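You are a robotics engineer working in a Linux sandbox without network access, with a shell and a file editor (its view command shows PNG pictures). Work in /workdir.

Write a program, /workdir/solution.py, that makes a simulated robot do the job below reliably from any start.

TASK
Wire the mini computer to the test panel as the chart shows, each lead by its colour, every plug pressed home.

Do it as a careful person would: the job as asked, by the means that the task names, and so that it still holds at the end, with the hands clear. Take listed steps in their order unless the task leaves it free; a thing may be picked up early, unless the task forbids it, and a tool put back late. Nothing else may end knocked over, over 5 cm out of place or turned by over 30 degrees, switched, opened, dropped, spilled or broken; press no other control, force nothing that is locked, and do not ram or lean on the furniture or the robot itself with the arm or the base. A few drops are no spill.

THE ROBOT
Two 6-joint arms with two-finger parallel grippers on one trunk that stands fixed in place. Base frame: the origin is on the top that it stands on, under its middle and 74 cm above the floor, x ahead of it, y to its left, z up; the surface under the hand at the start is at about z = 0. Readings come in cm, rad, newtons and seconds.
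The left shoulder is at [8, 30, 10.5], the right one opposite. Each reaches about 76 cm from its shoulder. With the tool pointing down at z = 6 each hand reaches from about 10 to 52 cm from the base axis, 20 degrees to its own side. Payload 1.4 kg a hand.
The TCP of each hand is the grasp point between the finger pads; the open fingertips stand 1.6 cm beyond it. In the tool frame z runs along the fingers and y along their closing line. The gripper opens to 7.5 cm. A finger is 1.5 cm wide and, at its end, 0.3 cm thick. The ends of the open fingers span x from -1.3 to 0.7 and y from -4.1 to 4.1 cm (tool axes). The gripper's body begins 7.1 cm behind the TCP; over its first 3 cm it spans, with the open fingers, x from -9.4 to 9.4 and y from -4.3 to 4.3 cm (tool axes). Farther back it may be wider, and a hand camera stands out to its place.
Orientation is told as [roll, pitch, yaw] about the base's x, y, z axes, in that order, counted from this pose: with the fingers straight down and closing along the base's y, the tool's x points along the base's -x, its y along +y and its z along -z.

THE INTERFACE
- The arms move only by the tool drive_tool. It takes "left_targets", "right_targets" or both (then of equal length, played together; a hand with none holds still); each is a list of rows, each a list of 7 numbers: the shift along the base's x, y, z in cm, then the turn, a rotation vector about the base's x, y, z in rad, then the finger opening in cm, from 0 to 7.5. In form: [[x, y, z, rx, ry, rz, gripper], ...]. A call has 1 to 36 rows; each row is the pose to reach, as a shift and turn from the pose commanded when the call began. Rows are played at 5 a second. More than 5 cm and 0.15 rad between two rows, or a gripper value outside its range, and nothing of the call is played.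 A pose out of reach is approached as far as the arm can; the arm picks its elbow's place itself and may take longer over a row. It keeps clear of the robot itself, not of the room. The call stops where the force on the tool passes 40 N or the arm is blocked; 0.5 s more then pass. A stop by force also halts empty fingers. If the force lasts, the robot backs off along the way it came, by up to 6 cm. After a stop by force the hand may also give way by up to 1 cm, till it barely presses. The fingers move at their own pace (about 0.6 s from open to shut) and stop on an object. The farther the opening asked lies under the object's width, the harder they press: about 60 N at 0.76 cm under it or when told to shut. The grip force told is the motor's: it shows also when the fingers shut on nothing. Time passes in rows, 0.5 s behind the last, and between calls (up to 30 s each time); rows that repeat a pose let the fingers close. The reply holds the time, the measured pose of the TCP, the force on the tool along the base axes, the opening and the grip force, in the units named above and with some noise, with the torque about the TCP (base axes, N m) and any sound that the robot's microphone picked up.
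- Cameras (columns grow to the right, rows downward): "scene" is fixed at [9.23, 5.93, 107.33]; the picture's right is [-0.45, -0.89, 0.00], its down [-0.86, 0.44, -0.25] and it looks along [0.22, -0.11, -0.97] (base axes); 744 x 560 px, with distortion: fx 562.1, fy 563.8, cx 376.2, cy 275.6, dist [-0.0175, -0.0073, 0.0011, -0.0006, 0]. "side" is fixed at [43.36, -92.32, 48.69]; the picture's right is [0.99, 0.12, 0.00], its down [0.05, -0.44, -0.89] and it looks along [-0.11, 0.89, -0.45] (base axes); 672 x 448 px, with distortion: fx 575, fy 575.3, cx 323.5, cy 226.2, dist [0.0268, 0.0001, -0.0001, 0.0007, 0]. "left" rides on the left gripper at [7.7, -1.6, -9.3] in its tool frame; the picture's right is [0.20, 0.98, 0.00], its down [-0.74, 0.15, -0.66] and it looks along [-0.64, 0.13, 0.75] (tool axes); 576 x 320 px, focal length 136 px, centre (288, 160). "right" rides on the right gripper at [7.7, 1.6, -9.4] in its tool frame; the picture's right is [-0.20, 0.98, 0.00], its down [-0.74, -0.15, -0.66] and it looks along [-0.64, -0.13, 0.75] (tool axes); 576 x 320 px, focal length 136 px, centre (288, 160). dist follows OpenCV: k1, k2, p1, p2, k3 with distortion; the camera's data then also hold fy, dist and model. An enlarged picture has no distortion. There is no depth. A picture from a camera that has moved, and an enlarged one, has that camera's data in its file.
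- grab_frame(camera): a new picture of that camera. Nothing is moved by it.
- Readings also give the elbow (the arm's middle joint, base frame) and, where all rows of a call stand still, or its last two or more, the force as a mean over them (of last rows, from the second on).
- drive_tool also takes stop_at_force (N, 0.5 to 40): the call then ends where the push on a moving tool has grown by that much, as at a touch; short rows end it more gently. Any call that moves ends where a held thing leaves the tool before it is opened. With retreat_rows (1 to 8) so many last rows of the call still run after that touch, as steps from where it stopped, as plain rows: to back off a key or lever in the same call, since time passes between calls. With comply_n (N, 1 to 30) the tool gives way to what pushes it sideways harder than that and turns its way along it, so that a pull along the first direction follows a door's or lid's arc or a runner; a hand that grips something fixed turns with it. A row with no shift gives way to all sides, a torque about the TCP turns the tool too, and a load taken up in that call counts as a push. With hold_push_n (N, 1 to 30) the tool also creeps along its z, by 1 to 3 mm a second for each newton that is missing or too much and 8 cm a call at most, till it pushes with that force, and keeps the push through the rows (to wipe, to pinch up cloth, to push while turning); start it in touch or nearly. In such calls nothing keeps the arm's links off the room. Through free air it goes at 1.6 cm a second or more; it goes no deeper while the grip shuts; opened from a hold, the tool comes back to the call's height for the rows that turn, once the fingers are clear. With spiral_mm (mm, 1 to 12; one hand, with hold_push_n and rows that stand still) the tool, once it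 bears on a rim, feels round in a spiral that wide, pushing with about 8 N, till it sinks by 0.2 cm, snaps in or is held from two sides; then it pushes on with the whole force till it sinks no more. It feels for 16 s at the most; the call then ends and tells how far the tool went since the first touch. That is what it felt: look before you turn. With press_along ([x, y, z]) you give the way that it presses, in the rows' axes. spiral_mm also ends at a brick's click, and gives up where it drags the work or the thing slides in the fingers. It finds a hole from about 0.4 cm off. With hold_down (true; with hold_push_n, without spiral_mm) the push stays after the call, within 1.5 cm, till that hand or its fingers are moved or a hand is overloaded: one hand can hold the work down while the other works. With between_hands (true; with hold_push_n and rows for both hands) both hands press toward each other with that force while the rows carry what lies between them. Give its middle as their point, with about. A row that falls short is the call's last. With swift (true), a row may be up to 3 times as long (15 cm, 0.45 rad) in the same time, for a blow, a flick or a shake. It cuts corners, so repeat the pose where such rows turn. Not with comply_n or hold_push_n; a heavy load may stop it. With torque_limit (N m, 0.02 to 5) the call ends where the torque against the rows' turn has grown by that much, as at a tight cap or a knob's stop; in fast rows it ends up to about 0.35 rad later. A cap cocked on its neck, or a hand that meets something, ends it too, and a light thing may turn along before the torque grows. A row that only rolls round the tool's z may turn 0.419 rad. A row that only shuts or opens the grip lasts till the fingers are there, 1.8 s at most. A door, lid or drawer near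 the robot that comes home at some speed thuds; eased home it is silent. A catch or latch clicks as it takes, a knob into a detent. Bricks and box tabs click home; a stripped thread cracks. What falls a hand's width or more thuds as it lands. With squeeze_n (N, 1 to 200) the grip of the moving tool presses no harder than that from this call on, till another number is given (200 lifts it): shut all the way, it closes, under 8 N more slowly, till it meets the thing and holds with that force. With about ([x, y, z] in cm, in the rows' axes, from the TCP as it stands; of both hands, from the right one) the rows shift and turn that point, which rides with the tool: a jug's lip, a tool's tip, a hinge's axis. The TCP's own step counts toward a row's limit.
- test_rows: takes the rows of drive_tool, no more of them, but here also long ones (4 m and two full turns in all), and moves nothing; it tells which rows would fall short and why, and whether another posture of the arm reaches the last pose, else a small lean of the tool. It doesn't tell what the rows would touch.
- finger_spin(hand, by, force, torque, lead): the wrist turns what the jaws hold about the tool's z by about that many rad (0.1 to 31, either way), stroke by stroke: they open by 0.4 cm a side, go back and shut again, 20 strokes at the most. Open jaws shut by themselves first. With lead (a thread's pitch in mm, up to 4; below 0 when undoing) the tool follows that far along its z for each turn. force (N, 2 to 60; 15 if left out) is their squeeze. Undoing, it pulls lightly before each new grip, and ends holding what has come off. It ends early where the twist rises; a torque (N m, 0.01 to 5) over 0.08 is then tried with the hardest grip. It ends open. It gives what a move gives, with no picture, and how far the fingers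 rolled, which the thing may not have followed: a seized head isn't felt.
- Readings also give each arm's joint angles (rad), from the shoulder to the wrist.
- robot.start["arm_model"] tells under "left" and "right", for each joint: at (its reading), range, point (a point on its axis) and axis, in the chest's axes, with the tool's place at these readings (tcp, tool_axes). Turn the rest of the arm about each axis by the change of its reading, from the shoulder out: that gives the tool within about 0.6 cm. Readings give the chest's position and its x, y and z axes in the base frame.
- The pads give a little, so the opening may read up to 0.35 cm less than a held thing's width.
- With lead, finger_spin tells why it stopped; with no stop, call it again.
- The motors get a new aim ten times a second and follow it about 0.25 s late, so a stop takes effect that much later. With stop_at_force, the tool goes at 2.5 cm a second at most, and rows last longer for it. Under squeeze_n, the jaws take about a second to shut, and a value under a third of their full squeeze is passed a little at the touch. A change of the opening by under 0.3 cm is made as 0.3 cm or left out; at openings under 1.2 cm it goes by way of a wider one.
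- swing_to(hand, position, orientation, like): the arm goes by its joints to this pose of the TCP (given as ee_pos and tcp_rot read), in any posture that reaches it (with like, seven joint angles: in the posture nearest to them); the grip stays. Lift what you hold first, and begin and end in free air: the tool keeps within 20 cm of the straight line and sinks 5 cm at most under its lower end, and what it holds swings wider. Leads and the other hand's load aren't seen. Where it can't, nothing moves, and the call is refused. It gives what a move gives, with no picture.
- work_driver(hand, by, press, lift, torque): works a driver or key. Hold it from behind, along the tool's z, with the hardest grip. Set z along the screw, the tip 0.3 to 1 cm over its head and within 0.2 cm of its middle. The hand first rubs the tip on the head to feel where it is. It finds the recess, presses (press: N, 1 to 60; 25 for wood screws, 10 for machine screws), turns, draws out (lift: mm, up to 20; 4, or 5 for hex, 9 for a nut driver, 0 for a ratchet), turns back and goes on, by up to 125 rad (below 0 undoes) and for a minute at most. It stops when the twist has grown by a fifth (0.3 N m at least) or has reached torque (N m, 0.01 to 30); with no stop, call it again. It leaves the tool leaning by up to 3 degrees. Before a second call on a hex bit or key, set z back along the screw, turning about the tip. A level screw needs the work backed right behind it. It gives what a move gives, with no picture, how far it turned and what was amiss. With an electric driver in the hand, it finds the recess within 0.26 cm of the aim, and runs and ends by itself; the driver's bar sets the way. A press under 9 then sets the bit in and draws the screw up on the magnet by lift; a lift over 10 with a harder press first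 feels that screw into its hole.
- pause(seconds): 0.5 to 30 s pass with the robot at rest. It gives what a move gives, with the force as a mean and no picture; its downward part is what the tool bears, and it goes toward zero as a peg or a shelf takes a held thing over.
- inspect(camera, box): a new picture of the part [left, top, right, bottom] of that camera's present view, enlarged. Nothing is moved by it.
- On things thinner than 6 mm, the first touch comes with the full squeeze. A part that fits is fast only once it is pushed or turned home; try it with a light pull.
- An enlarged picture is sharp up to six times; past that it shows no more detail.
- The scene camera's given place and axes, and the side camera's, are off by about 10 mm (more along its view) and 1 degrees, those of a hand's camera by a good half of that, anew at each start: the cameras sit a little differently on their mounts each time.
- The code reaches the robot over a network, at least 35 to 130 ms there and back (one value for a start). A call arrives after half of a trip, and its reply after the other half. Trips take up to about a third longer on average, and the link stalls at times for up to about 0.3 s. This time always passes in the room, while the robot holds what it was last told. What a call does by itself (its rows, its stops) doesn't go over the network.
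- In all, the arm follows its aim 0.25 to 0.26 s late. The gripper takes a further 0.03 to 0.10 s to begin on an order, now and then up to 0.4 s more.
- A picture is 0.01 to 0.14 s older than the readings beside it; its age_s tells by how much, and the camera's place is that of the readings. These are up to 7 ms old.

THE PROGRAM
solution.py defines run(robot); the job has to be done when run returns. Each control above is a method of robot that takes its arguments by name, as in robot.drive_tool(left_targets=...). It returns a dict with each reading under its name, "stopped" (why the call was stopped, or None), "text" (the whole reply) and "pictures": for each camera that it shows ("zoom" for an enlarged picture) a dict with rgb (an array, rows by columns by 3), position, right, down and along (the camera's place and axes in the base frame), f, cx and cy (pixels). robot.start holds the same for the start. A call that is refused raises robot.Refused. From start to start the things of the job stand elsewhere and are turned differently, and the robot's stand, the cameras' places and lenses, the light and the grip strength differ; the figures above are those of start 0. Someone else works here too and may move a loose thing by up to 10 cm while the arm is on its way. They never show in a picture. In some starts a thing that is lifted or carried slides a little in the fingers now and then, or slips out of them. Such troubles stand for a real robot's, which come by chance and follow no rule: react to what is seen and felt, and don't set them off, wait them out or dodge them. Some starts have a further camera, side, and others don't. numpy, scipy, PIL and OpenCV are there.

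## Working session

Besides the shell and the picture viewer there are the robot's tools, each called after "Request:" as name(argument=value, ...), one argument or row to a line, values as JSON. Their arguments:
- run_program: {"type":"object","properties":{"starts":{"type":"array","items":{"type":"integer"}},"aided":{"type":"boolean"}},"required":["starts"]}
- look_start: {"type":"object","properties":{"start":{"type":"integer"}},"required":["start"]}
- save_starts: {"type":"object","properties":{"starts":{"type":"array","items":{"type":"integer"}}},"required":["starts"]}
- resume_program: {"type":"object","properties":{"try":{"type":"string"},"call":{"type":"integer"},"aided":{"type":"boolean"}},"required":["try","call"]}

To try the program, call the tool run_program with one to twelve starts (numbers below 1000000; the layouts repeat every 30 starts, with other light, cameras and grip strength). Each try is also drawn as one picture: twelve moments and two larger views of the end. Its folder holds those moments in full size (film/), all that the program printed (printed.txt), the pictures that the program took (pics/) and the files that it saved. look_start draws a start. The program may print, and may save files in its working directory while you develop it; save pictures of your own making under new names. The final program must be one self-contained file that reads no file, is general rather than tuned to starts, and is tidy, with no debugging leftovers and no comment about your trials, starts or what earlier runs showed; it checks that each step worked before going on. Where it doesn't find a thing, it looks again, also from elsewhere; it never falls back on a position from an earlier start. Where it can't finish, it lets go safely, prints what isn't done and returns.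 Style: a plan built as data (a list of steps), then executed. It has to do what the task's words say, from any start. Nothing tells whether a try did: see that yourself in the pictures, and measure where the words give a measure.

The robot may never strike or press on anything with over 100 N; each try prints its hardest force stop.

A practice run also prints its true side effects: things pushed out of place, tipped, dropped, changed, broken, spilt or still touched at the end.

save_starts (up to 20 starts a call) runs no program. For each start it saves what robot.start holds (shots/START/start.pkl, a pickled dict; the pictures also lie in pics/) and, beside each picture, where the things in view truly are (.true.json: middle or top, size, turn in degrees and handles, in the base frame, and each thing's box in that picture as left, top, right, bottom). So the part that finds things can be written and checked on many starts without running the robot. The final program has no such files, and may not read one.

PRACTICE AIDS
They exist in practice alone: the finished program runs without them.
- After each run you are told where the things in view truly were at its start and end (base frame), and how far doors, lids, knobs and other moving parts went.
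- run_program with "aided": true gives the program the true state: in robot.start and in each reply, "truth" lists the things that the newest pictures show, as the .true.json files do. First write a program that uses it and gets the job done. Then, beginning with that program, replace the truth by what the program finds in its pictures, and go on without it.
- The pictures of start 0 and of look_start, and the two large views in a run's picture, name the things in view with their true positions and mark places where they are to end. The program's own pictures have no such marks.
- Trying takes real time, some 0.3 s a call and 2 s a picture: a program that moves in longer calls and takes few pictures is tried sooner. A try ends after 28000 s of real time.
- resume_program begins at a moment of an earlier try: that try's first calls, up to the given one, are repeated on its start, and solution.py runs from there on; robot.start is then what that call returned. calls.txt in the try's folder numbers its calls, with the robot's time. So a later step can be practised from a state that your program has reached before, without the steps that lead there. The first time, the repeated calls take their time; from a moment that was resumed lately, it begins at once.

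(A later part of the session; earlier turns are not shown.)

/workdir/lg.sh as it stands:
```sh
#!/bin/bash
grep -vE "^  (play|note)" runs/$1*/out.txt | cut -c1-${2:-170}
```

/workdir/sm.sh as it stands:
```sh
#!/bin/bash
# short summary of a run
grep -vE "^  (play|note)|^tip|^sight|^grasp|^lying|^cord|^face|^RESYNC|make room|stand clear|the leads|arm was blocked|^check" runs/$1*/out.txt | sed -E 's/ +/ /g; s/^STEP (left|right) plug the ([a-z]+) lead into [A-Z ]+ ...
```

Request:
run_program(
  starts=[18,9,4],
)

```text
start 18: the program ran to its end; ended at 811 s after 459 calls; force stops 5, the hardest at 44 N; side effects: none; picture: runs/022_start18/film.png
truly, at the start (base frame, cm): black test lead middle [25.9, 8.8, 0.3]; black lead plug middle [25.4, 41.1, 0.6], turned 1.0 degrees; black lead plug middle [26.6, -23.6, 0.6], turned -179.0 degrees; green test lead middle [39.4, 7.3, 0.3]; green lead plug middle [40.3, 39.7, 0.6], turned -2.0 degrees; green lead plug middle [38.6, -25.0, 0.6], turned 178.0 degrees; red test lead middle [14.5, -1.9, 0.2]; red lead plug middle [13.1, 30.5, 0.5], turned 2.0 degrees; red lead plug middle [15.9, -34.3, 0.5], turned -178.0 degrees; white test lead middle [30.1, -5.8, 0.2]; white lead plug middle [29.5, 26.6, 0.5], turned 1.0 degrees; white lead plug middle [30.9, -38.3, 0.5], turned -179.0 degrees; yellow test lead middle [22.3, -1.6, 0.3]; yellow lead plug middle [22.6, 30.9, 0.6], turned -1.0 degrees; yellow lead plug middle [22.0, -34.1, 0.6], turned 179.0 degrees; new mainboard middle [39.5, -56.5, 4.2], turned -90.0 degrees
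truly, at the end (base frame, cm): black test lead middle [26.2, 6.9, 1.6]; black lead plug middle [38.9, 28.0, 4.6], turned -90.0 degrees; black lead plug middle [38.9, -15.0, 4.6], turned -91.0 degrees; green test lead middle [26.4, 2.4, 1.6]; green lead plug middle [38.9, 24.0, 4.5], turned -90.0 degrees; green lead plug middle [38.9, -19.0, 4.5], turned -90.0 degrees; red test lead middle [26.9, -3.9, 2.2]; red lead plug middle [39.0, 20.0, 4.6], turned -89.0 degrees; red lead plug middle [39.0, -27.0, 4.5], turned -91.0 degrees; white test lead middle [26.5, -4.1, 1.5]; white lead plug middle [39.0, 16.0, 4.6], turned -90.0 degrees; white lead plug middle [39.0, -23.0, 4.5], turned -90.0 degrees; yellow test lead middle [26.1, -8.9, 1.8]; yellow lead plug middle [39.0, 12.0, 4.5], turned -90.0 degrees; yellow lead plug middle [39.1, -31.0, 4.6], turned -90.0 degrees; thumb nut middle [25.2, -47.3, 1.6], turned 180.0 degrees
The left hand was to plug the green lead into VIDEO, but: the plug is not where it was
The left hand was to plug the red lead into USB A, but: the lead is out of reach there
The right hand was to make room at the green plug, but: stopped in row 4 (right hand): the force on the tool passed its limit at 40 N (the readings are from after the stop); the commanded pose is now the measured one
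The right hand was to make room at the green plug, but: the fingers did not close on the lead alone
The right hand was to plug the red lead into DISK, but: the fingers did not close on the lead alone
All ten plugs are home.

start 9: the program ran to its end; ended at 757 s after 431 calls; force stops 0; side effects: none; picture: runs/022_start9/film.png
truly, at the start (base frame, cm): black test lead middle [26.5, 4.1, 0.3]; black lead plug middle [26.7, 36.4, 0.6], turned 0.0 degrees; black lead plug middle [26.5, -28.3, 0.6], turned 180.0 degrees; green test lead middle [32.5, -10.9, 0.3]; green lead plug middle [35.6, 21.4, 0.6], turned -5.0 degrees; green lead plug middle [29.4, -43.1, 0.6], turned 175.0 degrees; red test lead middle [14.5, -10.3, 0.2]; red lead plug middle [10.9, 21.9, 0.5], turned 6.0 degrees; red lead plug middle [18.2, -42.6, 0.5], turned -173.0 degrees; white test lead middle [38.5, 1.2, 0.2]; white lead plug middle [38.5, 33.6, 0.5], turned 0.0 degrees; white lead plug middle [38.7, -31.3, 0.5], turned -180.0 degrees; yellow test lead middle [23.1, -11.4, 0.3]; yellow lead plug middle [21.9, 21.0, 0.6], turned 2.0 degrees; yellow lead plug middle [24.3, -43.9, 0.6], turned -178.0 degrees; spacer middle [20.8, -52.3, 1.7], turned -90.0 degrees
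truly, at the end (base frame, cm): black test lead middle [26.8, 3.4, 1.5]; black lead plug middle [38.9, 23.0, 4.5], turned -90.0 degrees; black lead plug middle [38.9, -20.0, 4.5], turned -90.0 degrees; green test lead middle [28.1, -3.8, 1.4]; green lead plug middle [38.9, 19.0, 4.5], turned -90.0 degrees; green lead plug middle [38.9, -24.0, 4.5], turned -89.0 degrees; red test lead middle [27.3, -8.7, 2.1]; red lead plug middle [39.0, 15.0, 4.6], turned -89.0 degrees; red lead plug middle [39.0, -32.0, 4.5], turned -90.0 degrees; white test lead middle [28.7, -8.3, 2.2]; white lead plug middle [39.0, 11.0, 4.6], turned -90.0 degrees; white lead plug middle [39.0, -28.0, 4.6], turned -90.0 degrees; yellow test lead middle [26.3, -13.2, 1.6]; yellow lead plug middle [39.0, 7.0, 4.5], turned -90.0 degrees; yellow lead plug middle [39.0, -36.0, 4.5], turned -90.0 degrees; thumb nut middle [25.2, -52.3, 1.6], turned 180.0 degrees
The left hand was to plug the black lead into POWER, but: the plug sits askew in the fingers
The left hand was to plug the black lead into POWER, but: the plug sits askew in the fingers
The right hand was to make room at the white plug, but: the lead is out of reach there
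All ten plugs are home.

start 4: the program ran to its end; ended at 1469 s after 886 calls; force stops 2, the hardest at 40 N; side effects: none; picture: runs/022_start4/film.png
truly, at the start (base frame, cm): black test lead middle [17.8, -0.1, 0.3]; black lead plug middle [22.4, 31.9, 0.6], turned -9.0 degrees; black lead plug middle [11.9, -32.0, 0.6], turned 166.0 degrees; green test lead middle [30.3, 5.5, 0.3]; green lead plug middle [33.8, 37.2, 0.6], turned -3.0 degrees; green lead plug middle [26.7, -25.9, 0.6], turned 178.0 degrees; red test lead middle [13.4, -6.6, 0.2]; red lead plug middle [12.8, 25.8, 0.5], turned 1.0 degrees; red lead plug middle [14.3, -39.0, 0.5], turned -178.0 degrees; white test lead middle [30.2, -6.4, 0.2]; white lead plug middle [30.0, 25.4, 0.5], turned -10.0 degrees; white lead plug middle [29.7, -38.4, 0.5], turned -179.0 degrees; yellow test lead middle [18.2, -0.1, 0.3]; yellow lead plug middle [16.9, 31.7, 0.6], turned -5.0 degrees; yellow lead plug middle [19.4, -32.0, 0.6], turned -179.0 degrees; new mainboard middle [34.5, -56.5, 4.2], turned -90.0 degrees
truly, at the end (base frame, cm): black test lead middle [18.7, 3.8, 0.9]; black lead plug middle [29.4, 28.3, 0.6], turned -62.0 degrees; black lead plug middle [33.9, -15.0, 4.5], turned -90.0 degrees; green test lead middle [21.3, 2.3, 1.6]; green lead plug middle [33.9, 23.9, 4.5], turned -89.0 degrees; green lead plug middle [33.9, -19.0, 4.5], turned -90.0 degrees; red test lead middle [22.2, -3.9, 2.2]; red lead plug middle [34.0, 19.9, 4.6], turned -89.0 degrees; red lead plug middle [34.0, -26.9, 4.6], turned -91.0 degrees; white test lead middle [21.0, -3.7, 1.4]; white lead plug middle [33.8, 16.2, 4.6], turned -97.0 degrees; white lead plug middle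 [34.0, -23.0, 4.6], turned -90.0 degrees; yellow test lead middle [21.3, -8.2, 1.8]; yellow lead plug middle [34.0, 12.0, 4.6], turned -90.0 degrees; yellow lead plug middle [34.1, -31.0, 4.6], turned -90.0 degrees; thumb nut middle [20.2, -47.3, 1.6], turned 180.0 degrees
The left hand was to plug the green lead into VIDEO, but: the plug is not where it was
The left hand was to plug the green lead into VIDEO, but: the fingers did not close on the lead alone
The left hand was to plug the black lead into POWER, but: the plug does not go in
The left hand was to plug the black lead into POWER, but: the pose is out of reach
The left hand was to plug the black lead into POWER, but: the plug does not go in
The left hand was to plug the black lead into POWER, but: the pose is out of reach
The left hand was to plug the black lead into POWER, but: the plug sits askew in the fingers
The left hand was to plug the black lead into POWER, but: the plug does not go in
The left hand was to plug the black lead into POWER, but: the plug sits askew in the fingers
The left hand was to plug the black lead into POWER, but: the plug does not go in
The right hand was to plug the black lead into SUPPLY, but: the fingers did not close on the lead alone
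The left hand was to plug the black lead into POWER, but: the plug sits askew in the fingers
The left hand was to plug the black lead into POWER, but: the plug does not go in
The left hand was to plug the black lead into POWER, but: the plug sits askew in the fingers
The left hand was to plug the black lead into POWER, but: the plug does not go in
Not done: the black lead is not in POWER
```

```bash
cd /workdir; ./sm.sh 022_start18; echo; ./sm.sh 022_start9
```

```text
STEP left measure the fingers 0.0 | fingers 0.765 [ 91.96 115.21 130.5 ] | STEP left find the sockets 7.1 | STEP right measure the fingers 0.0 | fingers 0.851 [105.41 133.91 152.45] | STEP right find the sockets 23.6 | STEP left find the plugs 16.3 | survey 2 black 0.79 (24.1 40.7) 96 green 0.68 (38.8 39.6) 89 red 0.87 (12.3 29.9) 96 white 0.83 (29.1 26.1) 96 yellow 0.79 (21.9 30.8) 89 | SHIFT green 0 2.551 | grip -0.07 [ 0.19 -0.1 -0.1 ] | bed [31.05 36.45 0.55] 91.673 4.121 | laid 1.88 | survey 1 black 0.79 (24.1 40.8) 96 green 0.81 (29.7 36.6) 83 red 0.55 (12.3 29.9) 96 white 0.55 (29.1 26.1) 96 yellow 0.55 (21.9 30.8) 89 | 
left white 64.9 | grip -0.14 [-0.08 -0.09 -0.11] | held 0.527 [ 0.19 0.01 0.01 -0.45 -0.44 0.16] | DONE white snap | 
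left green 107.8 | SETBACK the plug is not where it was | 
left green 113.1 | survey 1 black 0.79 (24.1 40.7) 96 green 0.81 (38.7 28.5) 51 red 0.55 (12.3 29.9) 96 yellow 0.55 (21.9 30.8) 89 | survey 2 black 0.79 (24.1 40.7) 96 green 0.81 (38.7 28.5) 51 red 0.88 (12.3 29.9) 96 yellow 0.78 (21.9 30.8) 89 | SHIFT green 1 5.091 | grip -0.32 [ 0.1 0.39 -0.01] | bed [30.3 28.62 0.55] 63.025 4.975 | laid 0.22 | survey 1 black 0.81 (24.0 40.7) 96 green 0.79 (30.9 28.5) 53 red 0.55 (12.3 29.9) 96 yellow 0.55 (21.9 30.8) 89 | grip -0.07 [-0.14 -0.16 -0.17] | held 0.821 [ 0.01 0.01 0.13 -0.15 0.11 0.61] | DONE green snap | 
left black 192.8 | STOP stopped in row 5 (left hand): the force on the tool passed its limit at 40 N (the readings are from after the stop); the commanded pose is now th | grip -0.07 [ 0.09 0.28 -0.56] | held 0.698 [-0.13 0.03 0.24 0.03 -2.55 0.11] | DONE black snap | 
left yellow 231.2 | grip -0.11 [-0.11 -0.25 -0.03] | held 0.692 [ 0.15 -0.01 0.03 0.83 -1.01 0.04] | DONE yellow snap | 
left red 272.6 | survey 2 red 0.88 (12.3 29.8) 96 |  test left hand would fall short: row 6 (row 6: the arm would meet the robot's body; short by 0.9 cm and 0.07 rad; no clear posture reaches the la | SHIFT red 6 11.655 | grip -0.36 [ 0.46 -0.01 -0.43] | bed [24.66 28.49 0.5 ] 77.349 6.415 | laid 0.18 | survey 2 red 0.83 (23.3 26.5) 89 | SETBACK the lead is out of reach there | 
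left red 310.9 | survey 2 red 0.71 (23.3 26.5) 89 | SHIFT red 1 4.373 | grip -0.34 [ 0.01 -0.24 -0.33] | bed [25.8 24.62 0.5 ] 63.025 3.357 | laid 0.2 | survey 1 red 0.61 (25.7 24.6) 68 | grip -0.14 [ 0.09 -0.33 -0.03] | held 0.783 [ 0.11 0. -0.38 0.69 1.92 0.09] | DONE red snap | STEP right find the plugs 33.0 | survey 2 black 0.74 (27.3 -22.5) -90 green 0.68 (39.1 -26.8) -105 red 0.83 (15.4 -33.6) -90 white 0.72 (30.5 -37.6) -90 yellow 0.73 (21.6 -35.3) -105 | SHIFT green 12 3.96 | grip -0.1 [ 0.37 -1.19 -6.82] | STOP stopped in row 4 (right hand): the force on the tool passed its limit at 40 N (the readings are from after the stop); the commanded pose is now t | SETBACK stopped in row 4 (right hand): the force on the tool passed its limit at 40 N (the readings are from after the stop); the commanded pose is no | survey 1 black 0.75 (27.3 -22.4) -90 green 0.66 (39.0 -26.9) -105 red 0.55 (15.4 -33.6) -90 white 0.76 (30.3 -37.6) -96 yellow 0.55 (21.6 -35.3) -105 | survey 2 black 0.74 (27.3 -22.4) -90 green 0.66 (39.0 -26.9) -105 red 0.84 (15.4 -33.6) -90 white 0.78 (30.3 -37.6) -96 yellow 0.74 (21.7 -35.2) -105 | SHIFT green 12 3.619 | STOP stopped in row 5 (right hand): the force on the tool passed its limit at 43 N (the readings are from after the stop); the commanded pose is now t | grip -0.54 [-0.01 -1.24 -7.84] | STOP stopped in row 11 (right hand): the force on the tool passed its limit at 44 N (the readings are from after the stop); the commanded pose is now  | grip -0.54 [-0.05 -1.34 -7.84] | SETBACK the fingers did not close on the lead alone | survey 2 black 0.76 (27.3 -22.4) -90 green 0.66 (39.0 -26.9) -105 red 0.84 (15.4 -33.6) -90 white 0.76 (30.3 -37.6) -96 yellow 0.74 (21.7 -35.2) -105 | 
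right green 464.3 | SHIFT green 15 6.305 | grip -0.38 [-0.03 -0.22 -0.2 ] | bed [ 26.55 -32.45 0.55] -91.673 3.472 | laid 0.12 | survey 1 black 0.74 (27.2 -22.5) -90 green 0.80 (36.1 -21.3) -30 red 0.55 (15.4 -33.6) -90 white 0.77 (30.3 -37.7) -96 yellow 0.59 (21.9 -34.1) -105 | STOP stopped in row 5 (right hand): the force on the tool passed its limit at 40 N (the readings are from after the stop); the commanded pose is now t | grip -0.05 [-0.05 0.45 0.04] | held 0.806 [-0.11 -0.02 -0.06 0.26 -0.46 -0.98] | DONE green snap | 
right black 544.1 | grip -0.07 [-0.15 -0.18 -0.43] | held 0.623 [-0.39 -0.03 0.15 0.12 0.89 0.64] | DONE black snap | 
right white 586.5 | grip -0.14 [ 0. 0.2 -0.04] | held 0.641 [ 0.07 -0. -0.06 -0.35 -0.9 -0.04] | DONE white snap | 
right red 626.8 | survey 2 red 0.84 (15.4 -33.5) -90 yellow 0.71 (21.7 -35.2) -105 | SHIFT red 8 6.402 |  test right hand would fall short: row 3 (row 3: the arm would meet the robot's body; short by 0.7 cm and 0.052 rad; no clear posture reaches the  | grip -0.54 [ 0.25 -0.11 -0.46] | grip -0.54 [ 0.27 -0.01 -0.35] | SETBACK the fingers did not close on the lead alone | 
right red 653.9 | survey 2 red 0.83 (15.3 -33.5) -90 yellow 0.72 (21.7 -35.2) -105 | SHIFT red 11 6.659 |  test right hand would fall short: row 1, 3 (row 1: the arm would meet the robot's body; short by 0.3 cm and 0.0 rad; no clear posture reaches the | grip -0.36 [ 0.06 -0.16 -0.21] | bed [ 28.05 -32.45 0.5 ] -91.673 4.687 | laid 0.18 | survey 2 red 0.81 (21.1 -25.5) -135 yellow 0.72 (21.7 -35.2) -105 | SHIFT red 1 1.472 | grip -0.34 [-0.28 0.05 -0.04] | bed [ 28.05 -30.45 0.5 ] -91.673 4.24 | laid 0.2 | survey 1 red 0.82 (28.8 -30.5) -90 yellow 0.55 (21.7 -35.2) -105 | grip -0.12 [0.2 0.11 0.14] | held 0.845 [ 0.09 -0.02 -0.01 -0.19 -0.74 -0.18] |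 DONE red snap | 
right yellow 750.7 | grip -0.11 [ 0.03 0.13 -0.09] | held 0.733 [-0.02 -0.01 0.01 -0.21 -0.93 -0.08] | DONE yellow snap | STEP right check the plugs 796.5 | STEP left check the plugs 382.6 | 

STEP left measure the fingers 0.0 | fingers 0.764 [ 78.96 106.81 122.54] | STEP left find the sockets 7.3 | STEP right measure the fingers 0.0 | fingers 0.729 [ 94.06 120.47 136.63] | STEP right find the sockets 25.2 | STEP left find the plugs 16.7 | survey 2 black 0.81 (25.9 36.4) 89 green 0.77 (35.2 21.3) 83 red 0.88 (10.2 21.4) 98 white 0.69 (37.6 33.3) 89 yellow 0.76 (21.4 20.9) 89 | SHIFT white 0 10.36 | grip -0.1 [-0.02 0.01 0.07] | bed [31.05 32.45 0.5 ] 91.673 4.513 | laid 1.5 | survey 1 black 0.79 (25.9 36.5) 89 green 0.68 (35.1 21.4) 83 red 0.55 (10.2 21.4) 98 white 0.80 (30.2 33.4) 89 yellow 0.55 (21.4 20.9) 89 | 
left white 65.1 | grip -0.13 [-0.01 0.1 -0.07] | held 0.554 [ 0.13 0.01 -0.02 0.39 -0.6 0.51] | DONE white snap | 
left green 108.9 | grip -0.06 [ 0.12 -0.04 -0.12] | held 0.922 [ 0.2 0.02 -0.01 0.81 -0.46 0.77] | DONE green snap | 
left black 149.2 | grip -0.07 [-0.26 -0.17 -0.18] | held 0.511 [-0.46 0.01 0.35 -0.06 -1.67 1.01] | SETBACK the plug sits askew in the fingers | bed [25.48 22.84 0.57] 48.701 3.639 | laid 1.08 | 
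left black 178.9 | survey 1 black 0.56 (26.0 21.4) 23 red 0.55 (10.2 21.4) 98 yellow 0.55 (21.4 20.9) 89 | grip -0.04 [-0.03 0.04 0.17] | held 0.816 [-0.06 0.02 0.14 0.3 -2.33 0.87] | held 0.674 [-0.2 -0.02 0.08 0.5 -0.52 -0.56] | SETBACK the plug sits askew in the fingers | bed [28.22 23.12 0.57] 34.377 8.515 | laid 1.11 | 
left black 226.7 | survey 1 black 0.65 (28.6 22.6) 23 red 0.55 (10.2 21.4) 98 yellow 0.55 (21.4 20.9) 89 | grip -0.04 [ 0.24 0.06 -0.09] | held 0.838 [ 0.03 0.03 0.17 0.43 -0.47 0.73] | held 0.784 [-0.1 -0.01 0.04 0.33 0.19 -0.1 ] | DONE black snap | 
left yellow 287.8 | grip -0.1 [-0.1 0.1 0.05] | held 0.701 [ 0.04 -0. -0.05 0.79 0.17 0.46] | held 0.678 [ 0.03 -0.01 -0.01 0.45 -0.08 -0.29] | DONE yellow snap | 
left red 351.3 | survey 2 red 0.81 (10.2 21.5) 98 |  test left hand would fall short: row 3, 5 (row 3: the arm would meet the robot's body; short by 1.4 cm and 0.035 rad; no clear posture reaches th | SHIFT red 2 7.34 | grip -0.3 [ 0.06 -0.2 -0.4 ] | bed [20.98 18.84 0.5 ] 48.701 8.509 | laid 0.21 | survey 2 red 0.84 (21.7 17.6) 45 | grip -0.1 [ 0.05 -0.29 -0.21] | held 0.781 [ 0.12 0.02 -0.22 1.66 -0.25 0.55] | DONE red snap | STEP right find the plugs 34.4 | survey 2 black 0.79 (26.3 -29.9) -90 green 0.78 (29.9 -39.4) -83 red 0.87 (17.7 -40.1) -83 white 0.77 (38.6 -31.5) -96 yellow 0.83 (24.7 -43.8) -90 | SHIFT white 0 2.608 | SETBACK the lead is out of reach there | survey 1 black 0.77 (26.2 -29.8) -90 green 0.79 (30.1 -39.9) -90 red 0.55 (17.7 -40.1) -83 white 0.67 (38.5 -31.4) -96 yellow 0.83 (24.7 -43.7) -90 | survey 2 black 0.77 (26.3 -29.8) -90 green 0.79 (30.2 -39.9) -83 red 0.86 (17.8 -40.2) -83 white 0.65 (38.6 -31.3) -96 yellow 0.84 (24.7 -43.7) -90 | SHIFT white 10 3.965 | grip -0.33 [ 0. 0.04 -0.25] | bed [ 22.8 -22.62 0.5 ] -63.025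 3.318 | laid 0.21 | survey 2 black 0.78 (26.3 -29.9) -90 green 0.79 (29.9 -38.8) -81 red 0.87 (17.7 -39.3) -83 white 0.81 (25.3 -16.4) 6 yellow 0.82 (24.6 -43.7) -90 | 
right white 484.9 | grip -0.1 [-0.05 0. 0.11] | held 0.851 [ 0.1 -0.01 0. 0.27 -0.37 -0.44] | DONE white snap | 
right black 525.3 | grip -0.07 [0.05 0.07 0.11] | held 0.674 [ 0.19 0.01 -0.11 -0.74 -2.74 -1.23] | DONE black snap | 
right green 577.1 | grip -0.03 [-0.05 0.17 0.01] | held 0.934 [-0.14 -0.03 0.02 -0.01 -0.59 -1.71] | DONE green snap | 
right red 623.1 | survey 2 red 0.87 (17.7 -39.2) -83 yellow 0.83 (24.6 -43.8) -90 | SHIFT red 0 2.336 | grip -0.1 [ 0.05 0.26 -0.11] | bed [ 27.66 -34.49 0.5 ] -77.349 3.807 | laid 1.5 | survey 1 red 0.84 (29.2 -36.0) -68 yellow 0.81 (24.8 -43.8) -83 | grip -0.13 [-0.24 0.24 -0.13] | held 0.926 [-0.07 -0.02 0.04 0.03 0.16 -0.09] | DONE red snap | 
right yellow 701.0 | grip -0.1 [-0.03 0.18 -0.05] | held 0.908 [-0.09 -0.03 0.01 -0.35 -0.63 -1.2 ] | DONE yellow snap | STEP right check the plugs 742.7 | STEP left check the plugs 423.1 | 
```

```bash
cd /workdir; ./lg.sh 022_start4 150 | grep -vE "make room|^lying|^grasp" | awk 'NR<=175'
```

```text
STEP left measure the fingers 0.0 wall 1/1
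fingers 0.815 [ 88.34 104.81 112.04]
STEP left find the sockets 7.3 wall 12/1
face 21 [36.25 19.4   4.98 -0.   -0.05 -0.01] [35.67 19.45  4.55  0.    0.   -0.01]
STEP left stand clear 11.1 wall 22/4
STEP right measure the fingers 0.0 wall 27/4
fingers 0.855 [ 89.66 109.12 118.87]
STEP right find the sockets 23.8 wall 38/4
face 34 [ 35.7  -25.11   4.5   -0.    -0.01  -0.01] [ 35.57 -25.08   4.55   0.     0.    -0.01]
STEP right stand clear 27.6 wall 47/8
STEP left find the plugs 16.5 wall 51/8
survey 2 black 0.69 (22.7 31.7) 75 green 0.82 (34.5 36.9) 83 red 0.87 (13.0 25.6) 89 white 0.84 (30.3 25.1) 75 yellow 0.81 (17.2 31.3) 83
SHIFT green 0 2.5
grip -0.04 [ 0.19 -0.08 -0.18]
bed [29.55 36.45  0.55] 91.673 4.413
laid 1.91
survey 1 black 0.62 (23.0 32.1) 75 green 0.82 (30.4 36.2) 89 red 0.55 (13.0 25.6) 89 white 0.62 (30.3 25.3) 75 yellow 0.55 (17.2 31.3) 83
STEP left plug in the leads 62.7 wall 99/14
STEP left plug the white lead into USB B 62.7 wall 99/14
grip -0.11 [ 0.03 -0.08 -0.12]
held 0.626 [ 0.31  0.03 -0.03  0.08 -0.31  0.82]
sight 7
sight 10
tip [-0.94  0.16 -0.11  0.09  0.31  0.23]
tip [-0.82 -0.01 -0.   -0.09  0.1  -0.01]
tip [ 0.02  0.03  0.01  0.01  0.1  -0.13]
tip [ 0.08 -0.02  0.02 -0.09 -0.01 -0.12]
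STOP stopped in row 14 (left hand): the arm was blocked; the commanded pose is now the measured one
tip [ 1.16  0.25  0.13  0.12 -1.9   1.03]
DONE white snap
STEP left plug the green lead into VIDEO 104.2 wall 185/15
SETBACK the plug is not where it was
STEP left plug the green lead into VIDEO 110.1 wall 192/16
survey 1 black 0.55 (23.0 32.1) 75 green 0.74 (36.0 27.1) 98 red 0.55 (13.0 25.6) 89 yellow 0.55 (17.2 31.3) 83
survey 2 black 0.71 (22.7 31.8) 81 green 0.67 (36.0 26.9) 98 red 0.87 (13.0 25.7) 89 yellow 0.83 (17.2 31.4) 81
SHIFT green 15 2.136
cord 0.833 [30.11 13.29  0.  ] 37.391
cord 0.846 [30.14 13.24  0.  ] 29.37
grip -0.54 [ 0.23  0.14 -0.27]
grip -0.54 [ 0.29 -0.04 -0.23]
SETBACK the fingers did not close on the lead alone
STEP left plug the green lead into VIDEO 148.8 wall 271/20
survey 1 black 0.55 (22.7 31.8) 81 green 0.68 (36.0 26.5) 89 red 0.55 (13.0 25.7) 89 yellow 0.55 (17.2 31.4) 81
survey 2 black 0.70 (22.7 31.8) 81 green 0.75 (36.0 26.7) 89 red 0.87 (13.0 25.7) 89 yellow 0.83 (17.2 31.4) 81
SHIFT green 18 1.484
cord 0.799 [26.51 11.73  0.  ] 48.174
cord 0.727 [26.43 11.8   0.  ] 48.174
grip -0.37 [ 0.44  0.26 -0.23]
bed [29.16 24.49  0.55] 77.349 5.163
laid 0.17
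survey 1 black 0.55 (22.7 31.8) 81 green 0.82 (29.0 22.0) 53 red 0.55 (13.0 25.7) 89 yellow 0.55 (17.2 31.4) 81
grip -0.07 [-0.35 -0.22  0.08]
held 0.817 [ 0.12  0.01  0.05  0.05 -0.06  0.57]
sight 8
sight 9
tip [-0.67 -0.02 -0.04 -0.19 -1.17  0.08]
tip [-0.11 -0.05  0.04 -0.05  0.21 -0.15]
tip [ 0.01 -0.01  0.03 -0.1  -0.01 -0.06]
STOP stopped in row 12 (left hand): the arm was blocked; the commanded pose is now the measured one
tip [ 0.77 -0.04  0.05  0.23 -1.44  0.09]
DONE green snap
STEP left plug the black lead into POWER 227.2 wall 420/27
grip -0.06 [-0.17 -0.17  0.11]
held 0.846 [ 0.41 -0.03  0.13  0.2  -1.6  -0.03]
sight 9
sight 8
tip [-0.92 -0.27  0.   -0.64 -0.73 -0.59]
tip [-0.77 -0.03 -0.04 -0.09 -0.4  -0.28]
tip [-0.31  0.05 -0.2   0.34  0.86  0.  ]
sight 8
tip [-0.81  0.01 -0.    0.28 -0.16  0.05]
tip [-0.34  0.05 -0.14  0.3   0.73  0.14]
tip [-0.34  0.   -0.13  0.29  0.73 -0.03]
STOP stopped in row 11 (left hand): the arm was blocked; the commanded pose is now the measured one
tip [-0.34  0.03  0.11  0.1   0.33  0.11]
held 0.85 [-0.01 -0.01  0.02 -0.05 -0.39 -0.27]
sight 8
sight 7
tip [-0.79  0.01 -0.23  0.25  0.22 -0.21]
tip [-0.77  0.05 -0.05  0.03 -0.04 -0.1 ]
tip [-0.32 -0.01 -0.21  0.34  0.99  0.03]
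sight 8
tip [-0.79 -0.05 -0.01  0.12 -0.19  0.11]
tip [-0.33  0.04 -0.26  0.32  1.08 -0.01]
sight 8
tip [-0.8   0.03 -0.1   0.12  0.1  -0.12]
tip [-0.3   0.01 -0.12  0.16  0.83  0.14]
tip [-0.31 -0.   -0.12  0.06  0.83  0.15]
STOP stopped in row 12 (left hand): the arm was blocked; the commanded pose is now the measured one
tip [-0.24 -0.03  0.16  0.01  0.44  0.25]
SETBACK the plug does not go in
bed [29.72 29.12  0.57] 34.377 4.277
laid 1.09
STEP left plug the black lead into POWER 310.7 wall 666/29
survey 1 black 0.72 (31.3 30.1) 23 red 0.55 (13.0 25.7) 89 yellow 0.55 (17.2 31.4) 81
STOP stopped in row 5 (left hand): the force on the tool passed its limit at 40 N (the readings are from after the stop); the commanded pose is now th
grip -0.09 [-0.3  -0.03 -0.87]
held 0.476 [-1.16  0.04  0.11 -1.41 13.38  1.48]
sight 10
sight 9
tip [-1.46 -0.63 -0.01 -1.38  1.05 -0.52]
tip [-1.08 -0.1   0.07 -0.42  0.41 -0.01]
tip [-0.85  0.    0.2  -0.14  0.22 -0.1 ]
tip [-0.19 -0.08  0.05 -0.03  0.61 -0.09]
tip [-0.19 -0.11  0.07 -0.2   0.62 -0.18]
STOP stopped in row 12 (left hand): the arm was blocked; the commanded pose is now the measured one
tip [-0.14  0.03  0.22  0.2   0.31 -0.27]
STOP t: 352.4 | left_ee_pos: [24.18, 28.3, 7.77] | left_tcp_rot: [0.07, -0.419, -0.079] | left_force: [0.7, 0.9, -2.5] | left_torque: [0.0, -0.07, -0.
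SETBACK the pose is out of reach
RESYNC 357.2 [-0.13 -0.02  0.2  -0.    0.01  0.  ] None
STEP left plug the black lead into POWER 357.2 wall 769/32
survey 1 black 0.74 (26.3 32.2) 29 red 0.55 (13.0 25.7) 89 yellow 0.55 (17.2 31.4) 81
grip -0.06 [ 0.03 -0.    0.25]
held 0.641 [ 0.58 -0.03  0.02  0.7  -2.78  0.6 ]
sight 9
sight 9
tip [-0.9   0.15 -0.19  0.04  0.57 -0.15]
tip [-0.8   0.18 -0.01 -0.02  0.01 -0.17]
tip [-0.8   0.27 -0.42  0.12  1.84  0.07]
sight 9
tip [-0.85  0.21 -0.04  0.01  0.05  0.07]
tip [-0.73  0.26 -0.44  0.2   1.87 -0.01]
sight 9
tip [-0.88  0.25 -0.11  0.12  0.01  0.17]
tip [-0.77  0.2  -0.44  0.28  2.17 -0.  ]
held 0.854 [ 0.14  0.01 -0.06  0.11  1.11  0.53]
sight 9
sight 8
tip [-0.75 -0.24  0.11  0.07  0.01  0.  ]
tip [-0.63 -0.12 -0.48  0.18  1.85 -0.  ]
sight 8
tip [-0.83 -0.24 -0.02  0.11  0.03  0.08]
tip [-0.66 -0.13 -0.43  0.21  1.78  0.05]
sight 8
tip [-0.82 -0.17 -0.06  0.06  0.   -0.11]
tip [-0.62 -0.11 -0.43  0.05  1.64 -0.02]
SETBACK the plug does not go in
bed [30.3  30.62  0.57] 63.025 4.281
laid 1.09
STEP left plug the black lead into POWER 431.8 wall 1016/35
survey 1 black 0.76 (31.3 32.3) 45 red 0.55 (13.0 25.7) 89 yellow 0.55 (17.2 31.4) 81
grip -0.06 [-0.53 -0.5  -0.84]
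held 0.46 [-1.26  0.06  0.24 -2.12 13.55  2.03]
sight 11
sight 10
tip [-0.88 -0.08  0.08  0.16 -0.01 -0.16]
tip [-0.12 -0.08 -0.21  0.12  0.55 -0.14]
sight 9
tip [-0.83  0.01 -0.1  -0.01 -0.09  0.06]
tip [-0.16  0.06 -0.12 -0.04  0.46 -0.02]
tip [-0.16  0.05 -0.12 -0.11  0.53  0.02]
STOP stopped in row 12 (left hand): the arm was blocked; the commanded pose is now the measured one
tip [-0.09  0.16 -0.    0.12  0.28  0.08]
STOP t: 477.9 | left_ee_pos: [26.01, 27.92, 7.41] | left_tcp_rot: [0.077, -0.513, -0.098] | left_force: [0.8, 1.0, -1.5] | left_torque: [-0.03, -0.03,
SETBACK the pose is out of reach
RESYNC 482.7 [ 0.11 -0.13  0.21 -0.   -0.   -0.  ] None
STEP left plug the yellow lead into LAN 482.7 wall 1153/38
survey 2 black 0.77 (28.3 30.9) 21 red 0.87 (13.0 25.6) 89 yellow 0.81 (17.0 31.8) 83
SHIFT yellow 0 2.295
grip -0.1 [ 0.11  0.04 -0.38]
bed [24.3  24.62  0.6 ] 63.025 2.429
laid 1.35
survey 1 black 0.76 (28.6 31.3) 29 red 0.55 (13.0 25.6) 89 yellow 0.66 (25.5 26.7) 36
grip -0.1 [-0.03 -0.06 -0.03]
held 0.701 [ 0.29 -0.03  0.03  0.99 -1.3  -0.5 ]
sight 10
sight 9
tip [-0.87  0.01 -0.06  0.17  0.16  0.11]
tip [0.01 0.06 0.02 0.09 0.14 0.02]
tip [0.13 0.06 0.02 0.05 0.02 0.17]
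tip [ 1.05 -0.08  0.09 -0.3  -1.77  0.89]
DONE yellow snap
STEP left plug the red lead into USB A 549.4 wall 1269/43
survey 2 black 0.75 (28.5 31.3) 29 red 0.87 (13.0 25.7) 89
  test left hand would fall short: row 4, 5, 6 (row 4: the arm would meet the robot's body; short by 5.5 cm and 0.157 rad; no clear posture reaches
```

```bash
cd /workdir; ls; wc -l src/*; cat build.py; cat sm.sh lg.sh nt.sh
```

```text
__pycache__
an1.py
build.py
core.py
dbundle.py
dev.py
devlog.py
dmodel.py
face_left.pkl
face_right.pkl
final.py
fing.pkl
fmodel.py
lay.py
ld.py
lg.sh
lk.py
mont.py
nt.sh
pics
pmodel.py
pmodel2.py
reach.py
runs
shots
sm.sh
solution.py
src
src_v1
src_v2
start0
t1.py
t2.py
t3.py
t4.py
t5.py
v
vis.py
   94 src/a_geometry.py
  179 src/b_view.py
  175 src/c_plug.py
  190 src/d_face.py
  173 src/e_arm.py
  423 src/f_hand.py
  116 src/g_job.py
 1350 total
import glob,sys,re
src=''.join(open(f).read() for f in sorted(glob.glob('/workdir/src/*.py')))
open('/workdir/core.py','w').write(src.replace('import cv2\n','import cv2\nfrom devlog import LOG, CLOCK, NOTE, KEEP, TRUTH, begin  #dev\n',1))
final=''.join(l for l in src.splitlines(True) if not l.rstrip().endswith('#dev'))
final=re.sub(r'\n\n\n(?=    )','\n\n',final); final=re.sub(r'\n{4,}','\n\n\n',final)
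open('/workdir/final.py','w').write(final)
#!/bin/bash
# short summary of a run
grep -vE "^  (play|note)|^tip|^sight|^grasp|^lying|^cord|^face|^RESYNC|make room|stand clear|the leads|arm was blocked|^check" runs/$1*/out.txt | sed -E 's/ +/ /g; s/^STEP (left|right) plug the ([a-z]+) lead into [A-Z ]+/\n\1 \2 /; s/ wall.*//' | cut -c1-${2:-150} | awk '{ if ($0=="") printf "\n"; else printf "%s | ", $0} END{print ""}'
#!/bin/bash
grep -vE "^  (play|note)" runs/$1*/out.txt | cut -c1-${2:-170}
#!/bin/bash
# nt.sh run cols scale n1 n2 ...
r=$(ls -d /workdir/runs/$1*|head -1); c=$2; s=$3; shift 3; f=""
for n in "$@"; do f="$f $r/notes/$(printf %03d $n).jpg"; done
python3 /workdir/mont.py /workdir/v/a.png $c $s $f
```

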